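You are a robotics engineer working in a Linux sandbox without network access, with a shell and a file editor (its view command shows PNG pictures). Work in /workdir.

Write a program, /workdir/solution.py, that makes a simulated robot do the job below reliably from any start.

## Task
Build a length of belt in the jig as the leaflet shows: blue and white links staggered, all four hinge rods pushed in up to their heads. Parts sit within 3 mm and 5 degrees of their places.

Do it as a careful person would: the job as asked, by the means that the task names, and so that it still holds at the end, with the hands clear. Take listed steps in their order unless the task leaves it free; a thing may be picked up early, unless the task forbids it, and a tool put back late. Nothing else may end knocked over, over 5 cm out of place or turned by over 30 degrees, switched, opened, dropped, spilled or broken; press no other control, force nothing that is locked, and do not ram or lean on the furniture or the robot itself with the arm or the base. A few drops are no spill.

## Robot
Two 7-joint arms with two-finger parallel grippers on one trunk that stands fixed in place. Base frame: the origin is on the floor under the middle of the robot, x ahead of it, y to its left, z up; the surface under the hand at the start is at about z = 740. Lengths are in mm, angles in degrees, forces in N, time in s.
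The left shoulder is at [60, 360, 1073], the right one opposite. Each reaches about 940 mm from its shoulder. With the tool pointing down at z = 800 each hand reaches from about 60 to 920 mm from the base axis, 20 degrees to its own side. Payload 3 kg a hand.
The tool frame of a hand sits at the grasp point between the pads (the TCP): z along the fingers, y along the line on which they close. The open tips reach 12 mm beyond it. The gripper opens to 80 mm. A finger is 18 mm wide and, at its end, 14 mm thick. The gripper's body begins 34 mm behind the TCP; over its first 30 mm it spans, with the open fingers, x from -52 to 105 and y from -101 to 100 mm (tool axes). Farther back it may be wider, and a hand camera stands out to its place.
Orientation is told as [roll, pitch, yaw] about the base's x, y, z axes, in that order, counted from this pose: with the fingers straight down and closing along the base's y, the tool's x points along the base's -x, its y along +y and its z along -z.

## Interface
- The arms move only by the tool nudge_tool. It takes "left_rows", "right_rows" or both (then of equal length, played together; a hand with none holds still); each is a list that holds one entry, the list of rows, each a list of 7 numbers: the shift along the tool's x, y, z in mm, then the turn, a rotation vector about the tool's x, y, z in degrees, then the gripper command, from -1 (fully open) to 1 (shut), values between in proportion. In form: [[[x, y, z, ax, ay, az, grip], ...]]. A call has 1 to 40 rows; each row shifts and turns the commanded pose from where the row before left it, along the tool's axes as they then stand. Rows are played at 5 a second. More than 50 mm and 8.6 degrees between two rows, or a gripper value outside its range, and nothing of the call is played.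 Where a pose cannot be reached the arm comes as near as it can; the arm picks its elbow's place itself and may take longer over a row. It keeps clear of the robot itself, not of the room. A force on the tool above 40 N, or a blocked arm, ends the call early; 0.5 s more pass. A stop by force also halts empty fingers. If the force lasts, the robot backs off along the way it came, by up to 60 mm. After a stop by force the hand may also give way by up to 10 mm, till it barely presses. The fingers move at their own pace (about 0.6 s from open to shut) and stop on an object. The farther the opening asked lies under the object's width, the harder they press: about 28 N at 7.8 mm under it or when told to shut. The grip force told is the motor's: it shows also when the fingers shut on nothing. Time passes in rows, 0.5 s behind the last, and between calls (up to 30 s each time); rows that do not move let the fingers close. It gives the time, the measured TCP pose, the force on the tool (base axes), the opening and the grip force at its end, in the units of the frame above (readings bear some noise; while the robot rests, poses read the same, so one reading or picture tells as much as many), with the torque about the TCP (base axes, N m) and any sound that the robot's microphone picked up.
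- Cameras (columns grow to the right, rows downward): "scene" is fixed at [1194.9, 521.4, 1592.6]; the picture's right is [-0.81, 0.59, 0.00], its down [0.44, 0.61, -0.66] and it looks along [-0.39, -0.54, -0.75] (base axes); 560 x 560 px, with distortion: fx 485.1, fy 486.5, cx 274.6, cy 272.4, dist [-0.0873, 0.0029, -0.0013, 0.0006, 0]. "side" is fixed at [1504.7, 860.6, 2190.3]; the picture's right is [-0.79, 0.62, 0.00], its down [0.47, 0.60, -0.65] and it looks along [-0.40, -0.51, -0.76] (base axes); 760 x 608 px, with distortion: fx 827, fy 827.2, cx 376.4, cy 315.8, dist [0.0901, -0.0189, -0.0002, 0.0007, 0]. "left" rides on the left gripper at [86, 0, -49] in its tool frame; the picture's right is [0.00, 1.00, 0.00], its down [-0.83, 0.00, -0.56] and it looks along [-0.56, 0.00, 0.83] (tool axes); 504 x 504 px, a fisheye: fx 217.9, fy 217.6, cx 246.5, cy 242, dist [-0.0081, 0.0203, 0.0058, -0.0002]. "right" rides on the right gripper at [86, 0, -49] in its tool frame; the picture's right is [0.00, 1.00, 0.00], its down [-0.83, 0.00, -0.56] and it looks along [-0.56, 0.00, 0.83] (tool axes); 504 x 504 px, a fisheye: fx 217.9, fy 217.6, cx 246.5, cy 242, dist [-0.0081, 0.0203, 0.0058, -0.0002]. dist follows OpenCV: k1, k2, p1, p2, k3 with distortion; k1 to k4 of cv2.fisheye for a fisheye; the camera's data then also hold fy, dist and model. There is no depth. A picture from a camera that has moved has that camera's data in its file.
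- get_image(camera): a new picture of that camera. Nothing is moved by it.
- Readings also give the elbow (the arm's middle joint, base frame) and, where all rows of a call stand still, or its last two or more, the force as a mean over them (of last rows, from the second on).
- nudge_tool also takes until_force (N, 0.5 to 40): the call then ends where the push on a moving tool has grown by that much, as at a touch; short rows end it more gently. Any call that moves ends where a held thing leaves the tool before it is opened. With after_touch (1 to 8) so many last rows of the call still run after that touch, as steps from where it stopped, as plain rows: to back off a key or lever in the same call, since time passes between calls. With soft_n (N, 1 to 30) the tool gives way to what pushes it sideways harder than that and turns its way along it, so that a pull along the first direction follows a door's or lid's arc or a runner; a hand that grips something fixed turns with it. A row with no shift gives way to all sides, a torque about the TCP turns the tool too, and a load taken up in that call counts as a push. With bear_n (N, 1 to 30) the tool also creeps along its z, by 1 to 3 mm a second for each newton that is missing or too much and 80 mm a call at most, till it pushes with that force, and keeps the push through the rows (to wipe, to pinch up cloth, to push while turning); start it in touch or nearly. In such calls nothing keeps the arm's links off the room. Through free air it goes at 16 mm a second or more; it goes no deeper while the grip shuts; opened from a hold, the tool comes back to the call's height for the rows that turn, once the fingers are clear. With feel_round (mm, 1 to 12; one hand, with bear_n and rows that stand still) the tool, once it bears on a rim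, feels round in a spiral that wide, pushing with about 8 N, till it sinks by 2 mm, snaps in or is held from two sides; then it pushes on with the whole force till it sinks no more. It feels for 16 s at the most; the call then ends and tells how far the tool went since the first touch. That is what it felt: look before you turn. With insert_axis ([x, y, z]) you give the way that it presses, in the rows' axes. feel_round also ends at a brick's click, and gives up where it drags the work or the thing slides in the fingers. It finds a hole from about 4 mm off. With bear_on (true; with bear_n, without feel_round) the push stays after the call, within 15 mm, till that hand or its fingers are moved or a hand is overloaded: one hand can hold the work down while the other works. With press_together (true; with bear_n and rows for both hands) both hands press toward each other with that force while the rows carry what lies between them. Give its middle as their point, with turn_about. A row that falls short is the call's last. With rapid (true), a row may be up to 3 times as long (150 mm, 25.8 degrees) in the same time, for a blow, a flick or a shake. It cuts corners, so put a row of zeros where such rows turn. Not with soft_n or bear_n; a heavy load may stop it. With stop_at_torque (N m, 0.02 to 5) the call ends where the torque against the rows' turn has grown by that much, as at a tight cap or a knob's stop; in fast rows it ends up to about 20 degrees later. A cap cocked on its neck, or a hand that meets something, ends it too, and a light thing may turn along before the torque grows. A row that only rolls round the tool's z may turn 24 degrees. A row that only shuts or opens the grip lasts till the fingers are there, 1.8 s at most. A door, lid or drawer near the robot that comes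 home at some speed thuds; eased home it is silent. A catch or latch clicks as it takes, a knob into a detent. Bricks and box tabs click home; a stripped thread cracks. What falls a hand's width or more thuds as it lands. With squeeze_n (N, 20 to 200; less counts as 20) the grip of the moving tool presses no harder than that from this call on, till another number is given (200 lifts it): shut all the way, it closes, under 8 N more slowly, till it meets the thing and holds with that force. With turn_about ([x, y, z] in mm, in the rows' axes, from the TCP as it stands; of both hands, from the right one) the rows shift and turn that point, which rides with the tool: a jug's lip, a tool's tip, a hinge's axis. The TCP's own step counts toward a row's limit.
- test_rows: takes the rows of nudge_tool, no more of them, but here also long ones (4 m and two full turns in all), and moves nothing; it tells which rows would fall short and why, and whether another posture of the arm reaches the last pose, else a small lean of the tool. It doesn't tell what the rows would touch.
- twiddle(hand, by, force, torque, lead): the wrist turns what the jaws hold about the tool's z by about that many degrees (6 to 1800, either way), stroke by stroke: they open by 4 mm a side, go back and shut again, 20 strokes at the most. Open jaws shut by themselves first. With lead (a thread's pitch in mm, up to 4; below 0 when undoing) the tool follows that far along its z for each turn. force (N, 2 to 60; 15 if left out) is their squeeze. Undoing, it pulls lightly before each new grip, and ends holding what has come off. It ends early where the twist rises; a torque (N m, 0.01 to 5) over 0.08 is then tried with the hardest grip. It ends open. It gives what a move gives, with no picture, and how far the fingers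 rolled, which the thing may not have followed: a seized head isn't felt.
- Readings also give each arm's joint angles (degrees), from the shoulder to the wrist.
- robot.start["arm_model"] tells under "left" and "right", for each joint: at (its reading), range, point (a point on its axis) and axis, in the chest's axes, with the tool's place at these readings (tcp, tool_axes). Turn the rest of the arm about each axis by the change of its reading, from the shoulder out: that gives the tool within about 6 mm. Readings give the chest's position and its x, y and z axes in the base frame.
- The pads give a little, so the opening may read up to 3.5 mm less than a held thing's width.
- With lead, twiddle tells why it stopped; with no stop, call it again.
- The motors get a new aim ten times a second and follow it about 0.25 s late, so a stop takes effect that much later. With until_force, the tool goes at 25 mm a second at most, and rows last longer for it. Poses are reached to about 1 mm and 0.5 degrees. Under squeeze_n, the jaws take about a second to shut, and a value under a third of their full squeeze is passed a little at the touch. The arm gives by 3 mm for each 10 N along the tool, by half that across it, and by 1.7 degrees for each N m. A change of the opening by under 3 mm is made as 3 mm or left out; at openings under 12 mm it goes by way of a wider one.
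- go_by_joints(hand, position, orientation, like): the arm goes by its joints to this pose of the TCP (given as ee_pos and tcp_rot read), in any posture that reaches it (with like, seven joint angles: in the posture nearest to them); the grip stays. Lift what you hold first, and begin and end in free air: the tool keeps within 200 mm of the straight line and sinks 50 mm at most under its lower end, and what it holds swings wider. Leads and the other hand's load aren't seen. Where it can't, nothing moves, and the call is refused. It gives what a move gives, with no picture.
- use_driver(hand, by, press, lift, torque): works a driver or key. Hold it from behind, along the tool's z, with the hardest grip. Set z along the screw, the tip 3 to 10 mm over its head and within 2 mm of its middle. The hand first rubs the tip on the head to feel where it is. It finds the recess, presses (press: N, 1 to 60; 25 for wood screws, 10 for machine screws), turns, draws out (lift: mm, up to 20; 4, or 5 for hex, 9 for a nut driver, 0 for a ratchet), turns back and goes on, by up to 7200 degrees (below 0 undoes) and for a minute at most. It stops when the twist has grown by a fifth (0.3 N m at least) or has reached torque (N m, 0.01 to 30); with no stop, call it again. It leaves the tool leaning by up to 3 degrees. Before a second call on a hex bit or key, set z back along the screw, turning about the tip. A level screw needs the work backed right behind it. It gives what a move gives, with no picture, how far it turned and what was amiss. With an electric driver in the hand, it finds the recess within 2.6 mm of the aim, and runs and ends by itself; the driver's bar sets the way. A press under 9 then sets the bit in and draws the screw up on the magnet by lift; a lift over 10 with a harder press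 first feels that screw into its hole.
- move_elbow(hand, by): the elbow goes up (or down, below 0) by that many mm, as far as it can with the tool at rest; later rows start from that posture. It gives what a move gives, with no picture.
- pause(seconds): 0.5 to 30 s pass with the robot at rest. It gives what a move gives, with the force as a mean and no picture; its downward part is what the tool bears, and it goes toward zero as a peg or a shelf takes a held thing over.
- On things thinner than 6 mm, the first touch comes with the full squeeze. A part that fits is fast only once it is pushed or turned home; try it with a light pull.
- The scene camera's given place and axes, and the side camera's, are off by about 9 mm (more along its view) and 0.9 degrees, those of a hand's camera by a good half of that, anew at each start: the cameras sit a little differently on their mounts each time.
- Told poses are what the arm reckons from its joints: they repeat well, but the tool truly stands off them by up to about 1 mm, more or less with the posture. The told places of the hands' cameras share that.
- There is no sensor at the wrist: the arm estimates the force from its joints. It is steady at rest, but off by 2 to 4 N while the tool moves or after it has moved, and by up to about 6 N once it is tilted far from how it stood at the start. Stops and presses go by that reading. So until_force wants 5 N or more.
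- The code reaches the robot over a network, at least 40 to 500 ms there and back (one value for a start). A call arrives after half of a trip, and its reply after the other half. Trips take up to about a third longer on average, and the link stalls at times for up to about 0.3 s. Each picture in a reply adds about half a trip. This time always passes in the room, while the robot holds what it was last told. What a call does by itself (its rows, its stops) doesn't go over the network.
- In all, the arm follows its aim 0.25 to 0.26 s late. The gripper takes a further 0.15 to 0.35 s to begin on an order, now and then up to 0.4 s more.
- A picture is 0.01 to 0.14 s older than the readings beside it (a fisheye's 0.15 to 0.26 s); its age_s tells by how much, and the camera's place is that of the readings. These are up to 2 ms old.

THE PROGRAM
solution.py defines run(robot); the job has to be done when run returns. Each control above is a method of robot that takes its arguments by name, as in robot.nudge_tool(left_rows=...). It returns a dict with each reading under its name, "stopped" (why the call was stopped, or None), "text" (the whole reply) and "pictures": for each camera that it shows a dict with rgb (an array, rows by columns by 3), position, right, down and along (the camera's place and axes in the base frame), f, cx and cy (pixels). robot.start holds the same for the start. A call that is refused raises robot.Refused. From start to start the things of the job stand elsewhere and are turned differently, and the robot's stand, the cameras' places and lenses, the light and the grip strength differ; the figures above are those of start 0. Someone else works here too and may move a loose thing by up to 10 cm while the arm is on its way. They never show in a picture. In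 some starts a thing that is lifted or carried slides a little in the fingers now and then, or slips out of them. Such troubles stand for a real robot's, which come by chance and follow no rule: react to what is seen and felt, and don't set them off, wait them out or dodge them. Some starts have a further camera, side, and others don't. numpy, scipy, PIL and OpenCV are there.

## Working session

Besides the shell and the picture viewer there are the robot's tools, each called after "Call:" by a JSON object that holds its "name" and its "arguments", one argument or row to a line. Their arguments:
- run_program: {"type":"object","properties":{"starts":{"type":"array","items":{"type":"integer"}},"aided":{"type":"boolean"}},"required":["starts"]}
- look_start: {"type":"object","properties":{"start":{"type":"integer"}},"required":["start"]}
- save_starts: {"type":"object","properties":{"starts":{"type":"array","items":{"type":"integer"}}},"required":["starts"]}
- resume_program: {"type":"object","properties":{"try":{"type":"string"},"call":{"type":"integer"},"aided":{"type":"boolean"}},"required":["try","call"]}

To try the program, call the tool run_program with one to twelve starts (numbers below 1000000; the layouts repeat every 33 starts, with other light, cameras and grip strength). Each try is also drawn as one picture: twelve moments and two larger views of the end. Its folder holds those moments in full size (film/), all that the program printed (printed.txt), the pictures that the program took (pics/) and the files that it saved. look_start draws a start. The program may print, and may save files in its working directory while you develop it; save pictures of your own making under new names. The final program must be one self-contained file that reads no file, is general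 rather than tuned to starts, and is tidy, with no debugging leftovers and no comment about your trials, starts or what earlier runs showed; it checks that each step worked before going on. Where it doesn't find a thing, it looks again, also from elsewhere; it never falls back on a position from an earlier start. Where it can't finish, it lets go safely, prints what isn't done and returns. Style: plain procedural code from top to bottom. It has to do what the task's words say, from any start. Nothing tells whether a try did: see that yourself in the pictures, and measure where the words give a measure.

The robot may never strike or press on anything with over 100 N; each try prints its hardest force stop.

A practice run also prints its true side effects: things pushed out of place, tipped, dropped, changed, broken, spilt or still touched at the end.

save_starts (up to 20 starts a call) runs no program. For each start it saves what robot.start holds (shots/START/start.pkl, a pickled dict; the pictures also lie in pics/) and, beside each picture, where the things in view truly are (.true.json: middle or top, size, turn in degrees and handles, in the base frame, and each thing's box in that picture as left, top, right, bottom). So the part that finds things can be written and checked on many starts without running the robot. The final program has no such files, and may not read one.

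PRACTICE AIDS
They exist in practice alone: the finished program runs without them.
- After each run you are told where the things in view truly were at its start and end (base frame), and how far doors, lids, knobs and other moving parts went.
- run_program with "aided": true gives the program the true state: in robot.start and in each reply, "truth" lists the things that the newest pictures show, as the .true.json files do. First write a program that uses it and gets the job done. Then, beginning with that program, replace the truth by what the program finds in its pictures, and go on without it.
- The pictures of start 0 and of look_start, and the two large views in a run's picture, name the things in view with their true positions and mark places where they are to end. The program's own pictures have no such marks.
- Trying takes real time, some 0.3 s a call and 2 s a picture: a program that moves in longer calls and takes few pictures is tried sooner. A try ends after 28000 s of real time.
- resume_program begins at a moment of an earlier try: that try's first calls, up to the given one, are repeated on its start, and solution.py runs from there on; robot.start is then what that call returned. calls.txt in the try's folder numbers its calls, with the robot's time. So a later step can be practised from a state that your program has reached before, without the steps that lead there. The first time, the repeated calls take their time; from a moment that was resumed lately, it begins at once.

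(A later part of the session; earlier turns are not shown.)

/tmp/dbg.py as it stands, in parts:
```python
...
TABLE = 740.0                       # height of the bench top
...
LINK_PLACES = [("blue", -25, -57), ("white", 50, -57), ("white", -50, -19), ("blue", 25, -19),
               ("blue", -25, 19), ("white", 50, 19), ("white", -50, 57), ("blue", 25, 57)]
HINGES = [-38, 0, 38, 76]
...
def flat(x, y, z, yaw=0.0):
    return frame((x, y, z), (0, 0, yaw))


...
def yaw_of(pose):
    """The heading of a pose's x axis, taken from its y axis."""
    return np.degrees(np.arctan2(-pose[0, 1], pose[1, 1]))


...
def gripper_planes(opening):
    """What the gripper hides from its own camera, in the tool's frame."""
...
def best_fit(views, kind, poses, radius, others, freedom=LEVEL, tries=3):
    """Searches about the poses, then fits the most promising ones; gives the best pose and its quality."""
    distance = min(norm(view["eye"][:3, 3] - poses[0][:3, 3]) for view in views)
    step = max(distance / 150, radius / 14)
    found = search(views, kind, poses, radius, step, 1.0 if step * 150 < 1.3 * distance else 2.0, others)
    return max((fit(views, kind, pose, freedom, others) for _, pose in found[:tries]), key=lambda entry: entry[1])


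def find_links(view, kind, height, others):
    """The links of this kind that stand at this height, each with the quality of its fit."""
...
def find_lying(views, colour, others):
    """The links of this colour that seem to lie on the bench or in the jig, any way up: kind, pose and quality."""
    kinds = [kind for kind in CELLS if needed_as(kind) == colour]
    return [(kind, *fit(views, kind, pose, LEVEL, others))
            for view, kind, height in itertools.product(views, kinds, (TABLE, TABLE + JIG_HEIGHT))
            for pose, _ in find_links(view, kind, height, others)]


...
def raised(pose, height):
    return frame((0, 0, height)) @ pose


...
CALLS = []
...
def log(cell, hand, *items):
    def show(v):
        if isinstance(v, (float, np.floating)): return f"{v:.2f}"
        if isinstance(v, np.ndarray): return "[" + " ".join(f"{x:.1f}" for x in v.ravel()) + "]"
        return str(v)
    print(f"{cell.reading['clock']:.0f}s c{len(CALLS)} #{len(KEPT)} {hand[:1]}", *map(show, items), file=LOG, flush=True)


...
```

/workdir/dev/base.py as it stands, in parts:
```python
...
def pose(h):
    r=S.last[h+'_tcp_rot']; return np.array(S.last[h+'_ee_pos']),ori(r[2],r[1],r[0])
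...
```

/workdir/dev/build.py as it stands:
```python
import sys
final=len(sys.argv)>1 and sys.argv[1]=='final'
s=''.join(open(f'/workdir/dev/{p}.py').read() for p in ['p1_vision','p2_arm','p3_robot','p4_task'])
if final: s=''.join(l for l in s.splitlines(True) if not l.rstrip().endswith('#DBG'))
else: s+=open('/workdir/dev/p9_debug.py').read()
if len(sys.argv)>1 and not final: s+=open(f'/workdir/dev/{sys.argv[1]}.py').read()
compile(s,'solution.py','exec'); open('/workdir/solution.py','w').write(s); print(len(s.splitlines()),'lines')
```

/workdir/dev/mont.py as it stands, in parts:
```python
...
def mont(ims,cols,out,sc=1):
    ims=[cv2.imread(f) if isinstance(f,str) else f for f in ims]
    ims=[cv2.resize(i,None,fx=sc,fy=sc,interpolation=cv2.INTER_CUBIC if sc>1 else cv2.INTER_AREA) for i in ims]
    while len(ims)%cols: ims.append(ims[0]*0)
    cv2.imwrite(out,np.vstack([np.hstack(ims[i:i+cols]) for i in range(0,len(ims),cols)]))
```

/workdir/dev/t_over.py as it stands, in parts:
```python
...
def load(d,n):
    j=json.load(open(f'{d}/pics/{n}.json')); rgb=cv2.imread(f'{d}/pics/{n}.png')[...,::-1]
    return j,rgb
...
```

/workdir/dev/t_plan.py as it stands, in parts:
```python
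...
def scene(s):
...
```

```bash
cd /workdir/dev; cat t_lying.py; cat off.py; cat t_mock.py; cat t_plan.py | head -50; cat t_sweep3.py
```

```text
import sys,pickle,glob,time,numpy as np,cv2
src=open('/tmp/dbg.py').read(); g={'__name__':'offline'}; exec(src,g)
globals().update({k:v for k,v in g.items() if not k.startswith('__')})
for run in sys.argv[1:]:
  d=f'/workdir/runs/{run}/'
  K=pickle.load(open(d+'views.pkl','rb'))
  for F in pickle.load(open(d+'fallen.pkl','rb'))[:4]:
    if F['kind']=='rod': continue
    views=[dict(K[n],image=K[n]['rgb'].astype(np.float32),fields={}) for n in F['views']]
    t=time.time(); fs=sorted(find_lying(views,F['kind'],F['others']),key=lambda f:-f[2])
    p,q=F['found']
    print(run,F['kind'],F['middle'].round(),'was',None if p is None else p[:3,3].round(),round(q,2),round(time.time()-t),[(k,p[:3,3].round().tolist(),round(yaw_of(p)),round(q,2)) for k,p,q in fs[:5]],flush=True)
import sys,pickle,json,glob,time
from p1_vision import *
from mont import mont
def toolpose(r,h):
    M=np.eye(4); M[:3,:3]=Rotation.from_euler('xyz',r[h+'_tcp_rot'],degrees=True).as_matrix()@np.diag([-1.,1,-1]); M[:3,3]=r[h+'_ee_pos']; return M
def mkview(p,r,h):
    E=np.eye(4); E[:3,:3]=Rotation.from_matrix(np.array([p['right'],p['down'],p['along']]).T).as_matrix(); E[:3,3]=p['position']
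    return dict(p,image=p['rgb'].astype(np.float32),eye=E,tool=toolpose(r,h),gripper=gripper_planes(r[h+'_opening']),fields={},hand=h)
def startviews(s):
    d=pickle.load(open(f'/workdir/shots/{s}/start.pkl','rb')); return [mkview(d['pictures'][h],d,h) for h in HANDS]
def truth(s):
    th={}
    for f in glob.glob(f'/workdir/shots/{s}/pics/*.true.json'):
        for t in json.load(open(f))['things']: th[(t['name'],tuple(t['centre']))]=t
    return list(th.values())
def draw(view,things,sc=2,others=()):
    img=cv2.resize(np.clip(view['image'],0,255).astype(np.uint8),None,fx=sc,fy=sc,interpolation=cv2.INTER_CUBIC)
    for kind,pose in things:
        i=visible_edges(view,kind,pose,others); uv=(pixels(view,place(inv(view['eye'])@pose,SHAPES[kind]['points'][i]))+.5)*sc-.5
        for u in uv: cv2.circle(img,(int(round(u[0]*16)),int(round(u[1]*16))),12,(255,0,0),-1,cv2.LINE_AA,4)
    return img[::-1,::-1,::-1].copy()
from t_plan import *
for p in ('p3_robot','p4_task'): exec(open(p+'.py').read())
np.set_printoptions(precision=0,suppress=True,linewidth=220)
LOGS=[]; V=True
def log(cell,hand,*a): LOGS.append(a)
def mark(*a): pass
def keep(*a): pass
def rows_ik(h,Ts,q):
    q=np.array(q,float); Q=[]; M=[]
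    for T in Ts:
        for it in range(12):
            now,P,A=chain(h,q[None]); e=np.r_[T[:3,3]-now[0,:3,3],300*Rotation.from_matrix(T[:3,:3]@now[0,:3,:3].T).as_rotvec()]
            if norm(e)<.2: break
            J=np.hstack([np.cross(A[0],now[0,:3,3]-P[0]),300*A[0]]).T
            q=np.clip(q+np.degrees(J.T@np.linalg.solve(J@J.T+30*np.eye(6),e)),*ARMS[h].limits)
        Q.append(q.copy()); M.append(norm(e))
    return np.array(Q),np.array(M)
class Mock:
    class Refused(Exception): pass
    def __init__(s,n):
        s.start=pickle.load(open(f'/workdir/shots/{n}/start.pkl','rb')); s.r={k:v for k,v in s.start.items() if k!='pictures'}; s.r.update(stopped=None,text='')
        s.T={h:toolpose(s.r,h) for h in HANDS}; s.held=0; s.n=0; s.worst=(-99,); s.bad=[]; s.cell=None; s.t=0
    def set(s,h,T,q):
        s.T[h]=T; s.r=dict(s.r); s.r[h+'_ee_pos']=list(T[:3,3]); s.r[h+'_tcp_rot']=list(Rotation.from_matrix((T@DOWN)[:3,:3]).as_euler('xyz',degrees=True)); s.r[h+'_joint angles']=list(q); return s.r
    def check(s,h,Q,what):
        tools,joints,axes=chain(h,Q); j,al,ac,rad=ARM_BALLS.T; axes[:,::2]*=-SIDE[h]
        P=np.hstack([joints[:,j]+al[:,None]*axes[:,j]+ac[:,None]*axes[:,j+1],HAND_POINTS@tools[:,:3,:3].transpose(0,2,1)+tools[:,None,:3,3]])
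        D=np.r_[rad,np.zeros(len(HAND_POINTS))]-room_at(s.hard,P); l=D.max()+2; what=what+str(D.max(0).argmax())
        if l>0 and V: print('   !!',what,round(l),h,'from',s.T[h][:3,3],Q[0],'->',chain(h,Q)[0][-1][:3,3],Q[-1],'\n      ',[x for x in LOGS if x[0].startswith('PLAN')][-1:],[x for x in LOGS if x[0]=='travel'][-1])
        if l>s.worst[0]: s.worst=(round(l,1),what,s.T[h][:3,3].round())
    def nudge_tool(s,**k):
        h='left' if 'left_rows' in k else 'right'; T=s.T[h]; Ts=[]
        for r in k[h+'_rows'][0]:
            assert norm(r[:3])<=50 and norm(r[3:6])<=8.6; T=T@frame(r[:3],r[3:6]); Ts.append(T)
        q,m=rows_ik(h,Ts,s.r[h+'_joint angles']); s.check(h,q,'rows'); s.t+=.7+.2*len(Ts)
        if m.max()>2 and V: print('   miss',m,q[0],q[-1],[x for x in LOGS if x[0].startswith('PLAN')][-1:],LOGS[-1])
        if m.max()>2: s.bad.append(('rows miss',round(m.max()),T[:3,3].round()))
        s.set(h,T,q[-1]); s.r[h+'_opening']=max((1-r[6])*40,s.held); return s.r
    def go_by_joints(s,hand,position,orientation,like):
        T=frame(position); T[:3,:3]=Rotation.from_euler('xyz',orientation,degrees=True).as_matrix(); T=T@DOWN; s.n+=1
        e=apart(chain(hand,np.array([like]))[0][0],T); q0=np.array(s.r[hand+'_joint angles']); s.t+=1.3+abs(q0-like).max()/45
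        if e>2: s.bad.append(('go miss',round(e),np.round(position)))
        s.check(hand,np.linspace(q0,like,30),'go'); return s.set(hand,T,like)
def look(cell,hand): return {'tool':measured(cell,hand),'hand':hand}
def close_fit(cell,view,part):
    cell.robot.held=11 if part.kind=='rod' else 5.3; return part.pose,1
def see_in_hand(*a): return True
def jig_in(cell,*a): return cell.jig
def inside_belt(*a): return True
def tip_hidden(*a): return False
def seated(*a): return True
def measure_rod(cell,hand,y): cell.gaps[y]=-1; return True
lg=let_go
def let_go(cell,hand,o=None): cell.robot.held=0; lg(cell,hand,o)
pr=push_rod
def push_rod(cell,*a): cell.robot.held=0; return pr(cell,*a)
def get_bearings(cell):
    for h in HANDS:
        for o in OVERVIEWS[:2]: overview(cell,h,*o)
    cell.jig,cell.leaflet=jig,leaf
    [look_at(cell, hand, cell.jig[:3, 3], 150, twist) for hand in HANDS[::-1] for twist in (60, -40, -140)]
    cell.loose=[SimpleNamespace(kind=k,pose=p,score=1,misses=0) for k,p in links+rods]; cell.rests=[('rest',p) for k,p in rods]
    if s%8==0:
        for h in HANDS:
            for o in OVERVIEWS[2:]: overview(cell,h,*o)
    return True
for s in map(int,sys.argv[1:]):
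    t0=time.time(); jig,leaf,links,rods=scene(s); R=Mock(s); R.hard=solids_of([('leaflet',leaf),('jig',jig)]); LOGS.clear(); run(R)
    tr=[l for l in LOGS if l[0]=='travel']
    print(s,'travels',len(tr),'strides',R.n,'sim',round(R.t),'worst',R.worst,'maxrows',max(l[4] for l in tr),'bad',R.bad[:4],'costs',[round(l[5] if l[0]=='PLAN' else l[3]) for l in LOGS if l[0] in ('PLAN','PLAN ROD')],f'{time.time()-t0:.0f}s',flush=True)
from off import *
exec(open('p2_arm.py').read())
L=pickle.load(open('layouts.pkl','rb'))
def scene(s):
    T=truth(s); jig,leaf=L[s]; jig=flat(*jig[:2,3],770,yaw_of(jig))
    d=pickle.load(open(f'/workdir/shots/{s}/start.pkl','rb'))
    for h in HANDS: ARMS[h]=read_arm(d,h)
    t=[t for t in T if 'leaflet' in t['name']]
    if t:
        t=t[0]; yaw=t['yaw']+(180 if abs(wrap(t['yaw']-yaw_of(jig)))>90 else 0); leaf=flat(*t['centre'][:2],740,yaw)@flat(0,-96.5,0)
    links=[('blue' if 'long' in t['name'] else 'white',flat(*t['centre'][:2],740,t['yaw'])) for t in T if 'link' in t['name']]
    rods=[('rod',flat(*t['centre'],t['yaw'])@flat(74,0,0)) for t in T if t['name']=='hinge rod']
    return jig,leaf,links,rods
def ang(g): return round(-np.degrees(np.arctan2(g[:2,2]@g[:2,0]/norm(g[:2,0])*-1,-g[2,2])))
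if __name__=='__main__':
  for s in map(int,sys.argv[1:]) if sys.argv[1:] else range(33):
    t0=time.time(); jig,leaf,links,rods=scene(s); fixed=[('jig',jig),('leaflet',leaf)]+rods+[('rest',p) for k,p in rods]; out=[]
    def fetch(i,goal):
        kind=links[i][0]; f=plan_fetch(kind,links[i][1],goal,jig,solids_of(fixed+links[:i]+links[i+1:]))
        if f.cost==np.inf: return 'FAIL'+str(np.round(links[i][1][:2,3]))
        links[i]=(kind,f.end)
        return f'F[{f.cost:.0f} {kind[0]}{f.hand[0]} p{ang(f.grip)} o{f.grip[0,3]:.0f} s{yaw_of(f.grip):.0f} r{np.degrees(f.grip[2,1]):.0f} d{norm(f.end[:3,3]-f.start[:3,3]):.0f}]'
    for i,(k,p) in enumerate(links):
        if plan_transfers([p],p,solids_of(fixed+links))[0].cost>140: out.append(fetch(i,jig))
    for kind,x,y in LINK_PLACES:
        goal=jig@flat(x,y,0); sol=solids_of(fixed+links); I=[i for i,(k,p) in enumerate(links) if k==kind]
        if not I: out.append('?'); continue
        p,i=min(zip(plan_transfers([links[i][1] for i in I],goal,sol),I),key=lambda e:e[0].cost); txt=''
        if p.cost>plan_transfers([goal],goal,sol)[0].cost+50:
            txt=fetch(i,goal); p=plan_transfers([links[i][1]],goal,solids_of(fixed+links))[0]
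        out.append(txt+((f'{p.hand[0]}{ang(p.grip)}:{p.cost:.0f}' if p.cost>35 or txt else '.') if p.cost<np.inf else 'X'))
        links.pop(i); fixed.append((kind,goal))
    out.append('|')
    for y in HINGES:
        hinge=jig@flat(ROD_HOME,y,7); sol=solids_of(fixed)
        ps=[plan_rod(p,hinge,sol) for k,p in rods]; i=int(np.argmin([p.cost for p in ps])); p=ps[i]; rods.pop(i)
        q=plan_push(hinge,20,sol,p.hand); out.append(f'{p.hand[0]}{ang(p.grip)}r{p.roll}:{p.cost:.0f}/{q.hand[0]}{q.cost:.0f}' if p.cost>25 or q.cost>0 else '.')
    print(s,' '.join(out),f'{time.time()-t0:.0f}s',flush=True)
from t_plan import *
s,c=pickle.load(open('/workdir/runs/041_start535/calls.pkl','rb'))
for h in HANDS: ARMS[h]=read_arm(s,h)
jig=flat(660.2,-29.6,770,90); leaf=flat(484.2,-3.4,740,106.45)
links=[('blue',flat(640.8,144.2,740,100.5)),('blue',flat(646.8,-220.7,740,78.4)),('blue',flat(461.2,-341.9,740,60)),('blue',flat(864.6,-240.2,740,72.6)),('white',flat(701,-459,740,120)),('white',flat(380,260,740,138)),('white',flat(741.8,-291.6,740,70))]
q=flat(925.1,-36,740,81.4)
sol=solids_of([('jig',jig),('leaflet',leaf)]+links)
dist=lambda p:min(norm((p[:3,3]-shoulder_of(h))[:2]) for h in HANDS)
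ang_=np.array([[21.1, 76.4, -10.1, 51.2, -36.3, 20.0, -117.3],[18.7, 76.1, 0.0, 53.0, -37.9, 12.6, -134.9],[23.9, 76.2, -0.8, 53.2, -37.8, 11.9, -134.3],[26.3, 76.9, -10.1, 50.3, -35.7, 20.6, -117.9],[37.9, 78.5, -41.2, 54.5, 89.8, 29.3, 118.9]])
tools,joints,axes=chain('right',ang_); joint,al,across,radius=ARM_BALLS.T; axes[:, ::2]*=1
pts=joints[:,joint]+al[:,None]*axes[:,joint]+across[:,None]*axes[:,joint+1]
print(np.round(room_at(sol[1:2],pts)-radius)); print(np.round(pts[0]))
import t_plan
old=cheapest
def cheapest(plans):
    rows=[(p.cost+4*(abs(wrap(yaw_of(p.stroke[0])-heading_of(p.hand,q[:3,3])-180))+50-(inv(p.end)@p.stroke[-1])[0,3]+3*(len(p.stroke)-1)),p) for p in plans if p.cost<np.inf]
    for e,p in sorted(rows,key=lambda e:dist(e[1].end))[:40]:
        print(p.hand[0],'effort',round(e),'slant',round(wrap(yaw_of(p.stroke[0])-heading_of(p.hand,q[:3,3])-180)),'b',round(50-(inv(p.end)@p.stroke[-1])[0,3]),'n',len(p.stroke)-1,'p',ang(p.grip),np.round(p.end[:2,3]),round(dist(p.end)))
    return old(plans)
t_plan.cheapest=cheapest
plan_sweep('white',q,[SimpleNamespace(pose=P) for k,P in links if k=='blue'],sol)
```

```bash
cd /workdir/runs/043_start568; grep get_image calls.txt | head -45 | awk '{print $1, $2}' | paste -sd' '; ls pics | grep png | grep -v ^000 | sort -n | head -45 | paste -sd' '; cat pics/186_left.json; cd /workdir/dev; cat mont.py show.py
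```

```text
7 9.4 11 14.8 19 25.7 23 31.1 27 41.1 31 46.9 35 52.8 44 68.2 48 74.1 52 80.0 56 115.6 71 141.9 84 166.0 92 178.0 101 188.1 106 196.8 111 205.6 119 218.4 123 222.7 133 237.2 142 255.8 156 278.9 165 296.0 173 308.9 182 318.8 191 329.5 201 343.8 210 359.1 220 373.0 229 384.6 237 396.3 241 402.0 245 407.9 250 416.8 254 422.6 258 429.5 263 439.0 267 473.5 280 503.6 284 510.6 288 517.6 293 527.5 302 573.2 309 583.5 317 592.5
008_left.png 013_left.png 023_right.png 028_right.png 033_right.png 038_right.png 043_right.png 055_left.png 060_left.png 065_left.png 070_left.png 089_left.png 105_right.png 114_right.png 124_right.png 130_right.png 136_right.png 145_right.png 149_right.png 160_right.png 170_left.png 186_left.png 196_right.png 205_right.png 214_right.png 224_right.png 235_right.png 245_left.png 255_left.png 265_left.png 273_left.png 278_left.png 282_left.png 287_left.png 292_left.png 296_left.png 301_left.png 306_left.png 320_right.png 324_right.png 328_right.png 334_right.png 344_left.png 351_left.png 360_left.png
{"position": [656.3, 62.3, 944.6], "right": [0.96, 0.2801, 0.002], "down": [0.23, -0.7924, 0.565], "along": [0.1598, -0.5419, -0.825], "f": 217.9, "cx": 246.5, "cy": 242.0, "fy": 217.6, "dist": [-0.0081, 0.0203, 0.0058, -0.0002], "model": "fisheye", "age_s": 0.248}import cv2,numpy as np,pickle,sys
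def mont(ims,cols,out,sc=1):
    ims=[cv2.imread(f) if isinstance(f,str) else f for f in ims]
    ims=[cv2.resize(i,None,fx=sc,fy=sc,interpolation=cv2.INTER_CUBIC if sc>1 else cv2.INTER_AREA) for i in ims]
    while len(ims)%cols: ims.append(ims[0]*0)
    cv2.imwrite(out,np.vstack([np.hstack(ims[i:i+cols]) for i in range(0,len(ims),cols)]))
from off import *
def load(run):
    K=pickle.load(open(glob.glob(f'/workdir/runs/{run}*/views.pkl')[0],'rb'))
    for v in K: v['image']=v['rgb'].astype(np.float32); v['fields']={}
    return K
def crop(img,v,sc,c=None,r=130):
    if c is None: return img
    u=pixels(v,place(inv(v['eye']),c)); x,y=(503-u[0])*sc,(503-u[1])*sc
    x=int(np.clip(x,r*sc,(504-r)*sc)); y=int(np.clip(y,r*sc,(504-r)*sc))
    return img[y-r*sc:y+r*sc,x-r*sc:x+r*sc]
if __name__=='__main__':
    K=load(sys.argv[1]); mode=sys.argv[2]; ims=[]
    for n in map(int,sys.argv[3:]):
        v=K[n-1]
        if mode=='raw': im=draw(v,[],1)
        elif mode=='full': im=draw(v,v['marks'],1)
        else: im=crop(draw(v,v['marks'] if mode=='zoom' else [],2),v,2,v['marks'][0][1][:3,3] if v['marks'] else v['tool'][:3,3])
        im=im.copy(); cv2.putText(im,str(n),(5,20),0,.7,(0,0,255),2); ims.append(im)
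    mont(ims,min(3,len(ims)),'/workdir/v/s.png')
```

```bash
cd /workdir/dev; python3 -c "
from mont import mont
import cv2
d='/workdir/runs/043_start568/pics/'
ims=[cv2.imread(d+n+'.png')[::-1,::-1].copy() for n in '170_left 186_left 196_right 205_right 214_right 224_right 235_right 245_left 255_left'.split()]
mont(ims,3,'/workdir/v/s.png')
"; sed -n 138,166p /workdir/runs/043_start568/calls.txt
```

```text
138 249.4 s nudge_tool
139 252.0 s go_by_joints
140 254.3 s go_by_joints
141 255.6 s nudge_tool
142 255.8 s get_image
143 257.6 s nudge_tool
144 259.9 s nudge_tool
145 261.9 s nudge_tool
146 263.3 s nudge_tool
147 264.3 s go_by_joints
148 265.3 s go_by_joints
149 266.7 s go_by_joints
150 268.2 s nudge_tool
151 272.5 s nudge_tool
152 274.4 s nudge_tool
153 276.0 s nudge_tool
154 277.3 s go_by_joints
155 278.7 s nudge_tool
156 278.9 s get_image
157 283.4 s nudge_tool
158 286.1 s go_by_joints
159 287.9 s go_by_joints
160 289.2 s nudge_tool
161 290.6 s nudge_tool
162 293.1 s go_by_joints
163 294.5 s go_by_joints
164 295.8 s nudge_tool
165 296.0 s get_image
166 297.8 s nudge_tool
```

View /workdir/v/s.png

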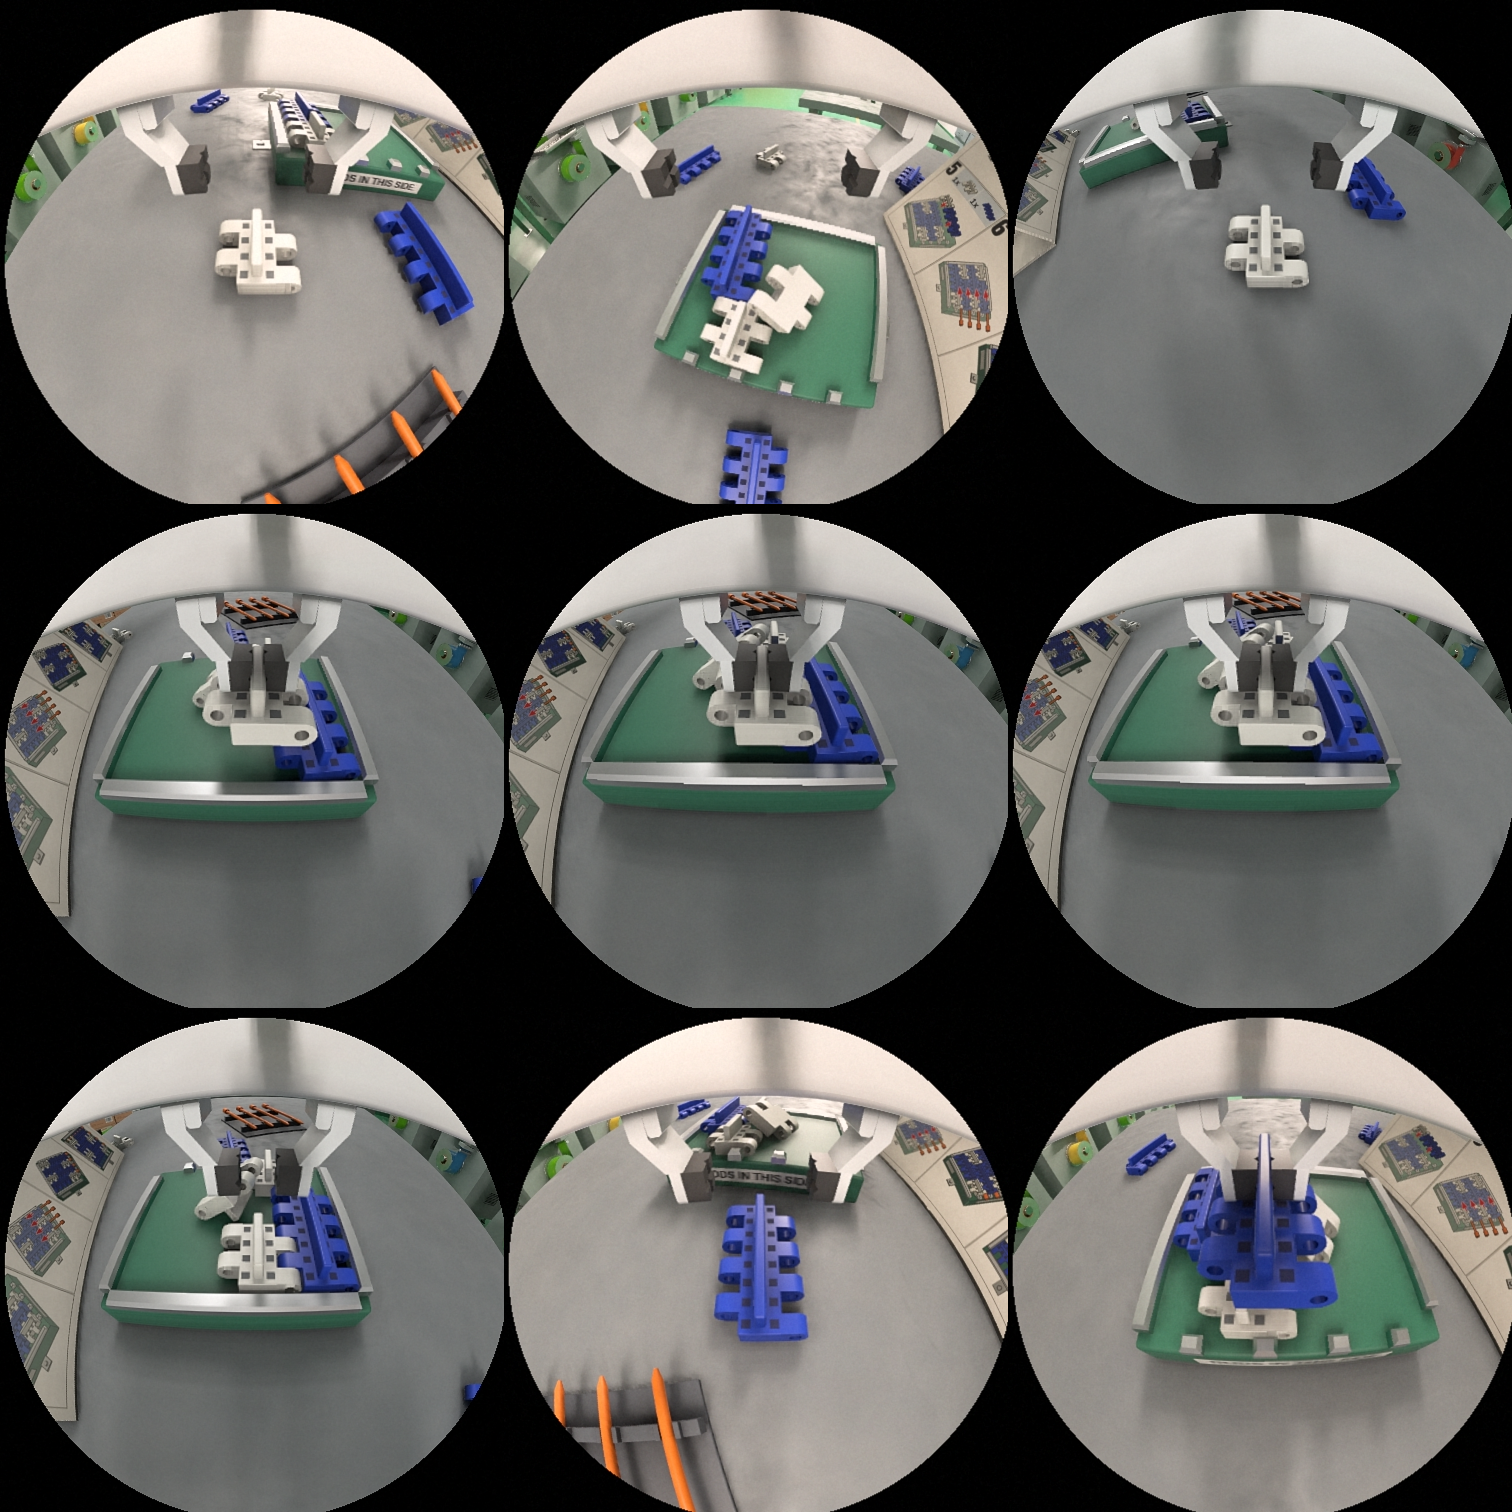

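```bash
cd /workdir/dev; cat > t_568.py <<'EOF'
from t_plan import *
from PIL import Image
def pview(run,name,opening=80):
    d=f'/workdir/runs/{run}/pics/{name}'
    p=json.load(open(d+'.json')); rgb=np.array(Image.open(d+'.png').convert('RGB'))
    E=np.eye(4); E[:3,:3]=Rotation.from_matrix(np.array([p['right'],p['down'],p['along']]).T).as_matrix(); E[:3,3]=p['position']
    M=np.eye(4); M[:3,:3]=Rotation.from_matrix(np.array([[0,1,0],[-.83,0,-.56],[-.56,0,.83]]).T).as_matrix(); M[:3,3]=(86,0,-49)
    return dict(p,rgb=rgb,image=rgb.astype(np.float32),eye=E,tool=E@inv(M),gripper=gripper_planes(opening),fields={},hand=name.split('_')[1])
if __name__=='__main__':
    jig,leaf,links,rods=scene(7)
    print(jig[:3,3],yaw_of(jig)); print([(k,p[:2,3].round(),round(yaw_of(p))) for k,p in links])
    v=pview('043_start568','186_left')
    j,q=best_fit([v],'jig',[raised(jig,h) for h in (-8,-4,0,4,8)],20,(),(5,5,5,1,1,2)); print(j[:3,3],q)
    v['eye']=jig@inv(j)@v['eye']; v['tool']=jig@inv(j)@v['tool']
    others=[('jig',jig),('leaflet',leaf)]+[(k,jig@flat(x,y,0)) for k,x,y in LINK_PLACES[:2]]
    for p,q in find_links(v,'white',TABLE,others): print(p[:3,3].round(),round(yaw_of(p)),q)
    for k,p,q in find_lying([v],'white',others): print(k,p[:3,3].round(),round(yaw_of(p)),q)
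    for n in '008_left 013_left 023_right 028_right 038_right 060_left 070_left'.split():
        v=pview('043_start568',n)
        print(n,[(p[:2,3].round(),round(yaw_of(p)),round(q,2)) for p,q in find_links(v,'white',TABLE,others[:2])])
EOF
python3 t_568.py
```

```text
[659.9 -29.8 770. ] 89.99999999999999
[('blue', array([ 865., -240.]), -107), ('white', array([ 741., -291.]), -109), ('blue', array([ 646., -221.]), -101), ('white', array([872.,  -5.]), -101), ('blue', array([ 461., -341.]), -120), ('white', array([ 701., -459.]), -59), ('blue', array([640., 144.]), 101), ('white', array([380., 259.]), -41)]
[659.14561664 -25.92224004 771.89103033] 0.8220206871109773
[ 741. -291.  740.] 70 0.7548277278521419
white [ 741. -291.  740.] 70 0.7499369728354226
white [ 724. -238.  770.] 65 0.5218538351828965
white on end [1006.    9.  770.] 84 0.5308625563329098
white on end [1046.    4.  770.] 86 0.6068891437131573
white on back [ 735. -271.  740.] -113 0.5340094663998206
white on back [652. -15. 770.] 164 0.8994082840236687
008_left [(array([378., 259.]), 139, 0.88)]
013_left [(array([871.,  -7.]), 79, 0.86)]
023_right [(array([ 700., -462.]), 121, 0.79), (array([ 742., -294.]), 70, 0.63)]
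028_right [(array([873.,  -6.]), 79, 0.83), (array([ 741., -292.]), 70, 0.83), (array([ 700., -460.]), 120, 0.9), (array([ 654., -184.]), 78, 0.51)]
038_right [(array([873.,  -7.]), 79, 0.89)]
060_left [(array([874.,  -2.]), 79, 0.86), (array([ 743., -294.]), 72, 0.78)]
070_left [(array([872.,  -5.]), 79, 0.57)]
```

```bash
cd /workdir/dev; cat > h_stop.py <<'EOF'


# test hook: ends early
inner_step = try_next_step


def try_next_step(cell):
    log(cell, "", "STOCK", *[f"{p.kind}{p.pose[:3, 3].round()}" for p in cell.loose if p.kind != "rod"])
    if len(CALLS) > 160:
        cell.gaps = dict.fromkeys(HINGES, 0)
        return True
    return inner_step(cell)
EOF
python3 build.py h_stop
```

```text
1860 lines
```

Call:
{"name": "run_program", "arguments": {
  "starts": [568]
}}

```text
start 568: the program ran to its end; ended at 291 s after 176 calls; force stops 0; side effects: none; picture: runs/044_start568/film.png
truly, at the start (base frame, mm): long belt link middle [865.0, -240.0, 754.0], turned -107.0 degrees; short belt link middle [741.0, -291.0, 754.0], turned -109.0 degrees; long belt link middle [646.0, -221.0, 754.0], turned -101.0 degrees; short belt link middle [872.0, -5.0, 754.0], turned -101.0 degrees; long belt link middle [461.0, -341.0, 754.0], turned -120.0 degrees; short belt link middle [701.0, -459.0, 754.0], turned -59.0 degrees; long belt link middle [640.0, 144.0, 754.0], turned 101.0 degrees; short belt link middle [380.0, 259.0, 754.0], turned -41.0 degrees; hinge rod middle [731.0, 342.0, 759.0], turned 117.0 degrees; hinge rod middle [701.0, 327.0, 759.0], turned 117.0 degrees; hinge rod middle [670.0, 312.0, 759.0], turned 117.0 degrees; hinge rod middle [640.0, 296.0, 759.0], turned 117.0 degrees; rod rest middle [688.0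, 314.0, 750.0], turned 117.0 degrees; belt leaflet middle [393.0, -30.0, 873.0], turned 107.0 degrees
truly, at the end (base frame, mm): long belt link middle [865.0, -240.0, 754.0], turned -107.0 degrees; short belt link middle [741.0, -291.0, 754.0], turned -109.0 degrees; long belt link middle [718.0, -55.0, 784.0], turned -90.0 degrees; short belt link middle [679.0, -81.0, 784.0], turned -90.0 degrees; long belt link middle [461.0, -341.0, 754.0], turned -120.0 degrees; short belt link middle [717.0, 21.0, 784.0], turned -90.0 degrees; long belt link middle [640.0, 144.0, 754.0], turned 101.0 degrees; short belt link middle [380.0, 259.0, 754.0], turned -41.0 degrees; hinge rod middle [731.0, 342.0, 759.0], turned 117.0 degrees; hinge rod middle [701.0, 327.0, 759.0], turned 117.0 degrees; hinge rod middle [670.0, 312.0, 759.0], turned 117.0 degrees; hinge rod middle [640.0, 296.0, 759.0], turned 117.0 degrees
Not done: the blue link of row 2 is not in its place.
Not done: the blue link of row 3 is not in its place.
Not done: the white link of row 3 is not in its place.
Not done: the white link of row 4 is not in its place.
Not done: the blue link of row 4 is not in its place.
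real time 300 cpu 41
```

```bash
cd /workdir/runs/044_start568; grep -v "stride\|settled\|travel\|sighting\|  jig" log.txt | cut -c1-260
```

```text
76s c52 #10  calibrated [-0.6 2.6 3.4 0.3 0.1 0.1 1.6 -0.9 1.7 -0.0 0.0 -0.2 660.1 -29.6 90.0] rms 0.54
76s c52 #10  calibrated [-0.6 2.6 3.4 0.3 0.1 0.1 1.6 -0.9 1.7 -0.0 0.0 -0.2 660.1 -29.6 90.0] rms 0.54
76s c52 #10  leaflet [484.1 -1.5 740.0] 105.98
76s c52 #10  found blue [646.6 -220.6 740.0] 78.55 0.73
76s c52 #10  found blue [461.2 -341.4 740.0] 59.95 0.70
76s c52 #10  found blue [640.6 144.3 740.0] 100.49 0.67
76s c52 #10  found blue [864.2 -240.0 740.0] 72.67 0.60
76s c52 #10  found rod [697.4 408.7 759.0] 116.55 0.73
76s c52 #10  found rod [607.1 362.5 759.0] 116.78 0.71
76s c52 #10  found rod [637.5 377.8 759.0] 116.80 0.69
76s c52 #10  found rod [667.9 393.1 758.9] 116.59 0.69
76s c52 #10  found white [871.7 -5.5 740.0] 79.08 0.73
76s c52 #10  found white [380.3 259.5 740.0] 138.77 0.68
76s c52 #10  found white [700.8 -458.8 740.0] 120.52 0.68
76s c52 #10  found white [741.5 -291.4 740.0] 69.93 0.65
76s c52 #10  STOCK blue[ 647. -221.  740.] blue[ 461. -341.  740.] blue[641. 144. 740.] blue[ 864. -240.  740.] white[872.  -5. 740.] white[380. 259. 740.] white[ 701. -459.  740.] white[ 742. -291.  740.]
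76s c52 #10 l PLAN 0 white [871.7 -5.5 740.0] cost 286.50 [-28.7 33.8 48.7] 12.00 to [772.2 138.4 740.0]
105s c56 #11 l close white [872.0 -5.0 740.0] 79.11 moved 0.51 0.87 aslant [-0.3 -0.2 0.9] [-0.6 0.8 0.0] 0.88
109s c58 #11 l down 0.59 [-0.4 -0.2 -0.4]
111s c59 #11 l gripped 5.30 31.70 [2.0, -0.9, 3.9]
130s c70 #12 l in hand white [-6.8 0.8 -2.4] [1.1 0.1 -0.5] 0.31 0.92
134s c72 #12 l set down white [772.3 138.6 740.2] [168.2 -112.2 -29.8]
138s c74 #12  STOCK blue[ 647. -221.  740.] blue[ 461. -341.  740.] blue[641. 144. 740.] blue[ 864. -240.  740.] white[772. 138. 740.] white[380. 259. 740.] white[ 701. -459.  740.] white[ 742. -291.  740.]
138s c74 #12 r PLAN 0 blue [646.6 -220.6 740.0] cost 13.77 [0.0 0.0 0.0] 0.00 to [717.1 -54.6 770.0]
153s c83 #13 r close blue [646.1 -220.6 740.0] 78.38 moved 0.46 0.82 aslant [0.1 -0.0 -0.2] [-0.3 0.1 -0.1] 0.85
157s c85 #13 r down 0.19 [0.2 0.1 0.0]
159s c86 #13 r gripped 5.30 32.00 [0.5, 0.6, 1.7]
165s c91 #14 r in hand blue [-0.1 0.1 0.1] [0.1 0.2 -0.0] 0.80 0.80
175s c100 #15 r in hand blue [-0.0 0.0 0.0] [0.0 0.1 -0.0] 0.80 0.80
185s c107 #15 r lowered [0.5 -0.1 0.4] [0.1, 0.4, 3.1]
189s c110 #16 r SEAT 0 [-0.2 -0.8 -0.2] [-0.2 0.1 -0.1] 0.85
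189s c110 #16  STOCK blue[ 461. -341.  740.] blue[641. 144. 740.] blue[ 864. -240.  740.] white[772. 138. 740.] white[380. 259. 740.] white[ 701. -459.  740.] white[ 742. -291.  740.]
189s c110 #16 r PLAN 1 white [700.8 -458.8 740.0] cost 14.58 [0.0 0.0 0.0] 0.00 to [717.1 20.4 770.0]
198s c115 #17 r close white [700.6 -459.0 740.0] 120.74 moved 0.23 0.91 aslant [-0.1 0.0 -0.0] [0.2 0.4 0.0] 0.91
202s c117 #17 r down 0.27 [0.2 0.1 0.2]
204s c118 #17 r gripped 5.10 31.50 [0.3, 0.3, 1.6]
210s c123 #18 r in hand white [-0.4 0.2 0.2] [0.0 -0.1 -0.0] 0.85 0.85
220s c132 #19 r in hand white [-0.2 0.0 -0.0] [0.3 0.5 0.0] 0.85 0.85
227s c136 #19 r lowered [-0.1 0.3 0.6] [-0.6, -0.2, 2.1]
231s c139 #20 r SEAT 1 [0.6 0.0 0.2] [-0.8 0.1 -0.2] 0.90
231s c139 #20  STOCK blue[ 461. -341.  740.] blue[641. 144. 740.] blue[ 864. -240.  740.] white[772. 138. 740.] white[380. 259. 740.] white[ 742. -291.  740.]
231s c139 #20 l PLAN 2 white [772.2 138.4 740.0] cost 16.34 [0.0 0.0 0.0] 0.00 to [679.1 -79.6 770.0]
248s c148 #21 l close white [772.8 138.9 740.0] 90.22 moved 0.82 0.87 aslant [0.3 0.0 0.4] [0.1 -0.3 -0.1] 0.88
252s c150 #21 l down 0.42 [-0.2 0.3 -0.1]
254s c151 #21 l gripped 5.10 32.40 [0.6, -1.9, 1.3]
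262s c157 #22 l in hand white [-0.1 0.2 0.7] [0.1 -0.2 -0.0] 0.78 0.78
272s c166 #23 l in hand white [-0.0 -0.0 -0.0] [-0.1 0.2 -0.0] 0.77 0.77
278s c169 #23 l lowered [0.5 -0.1 0.6] [0.5, -0.7, 1.6]
282s c172 #24 l SEAT 2 [-0.7 -0.1 0.1] [-0.0 -0.3 -0.3] 0.83
282s c172 #24  STOCK blue[ 461. -341.  740.] blue[641. 144. 740.] blue[ 864. -240.  740.] white[380. 259. 740.] white[ 742. -291.  740.]
```

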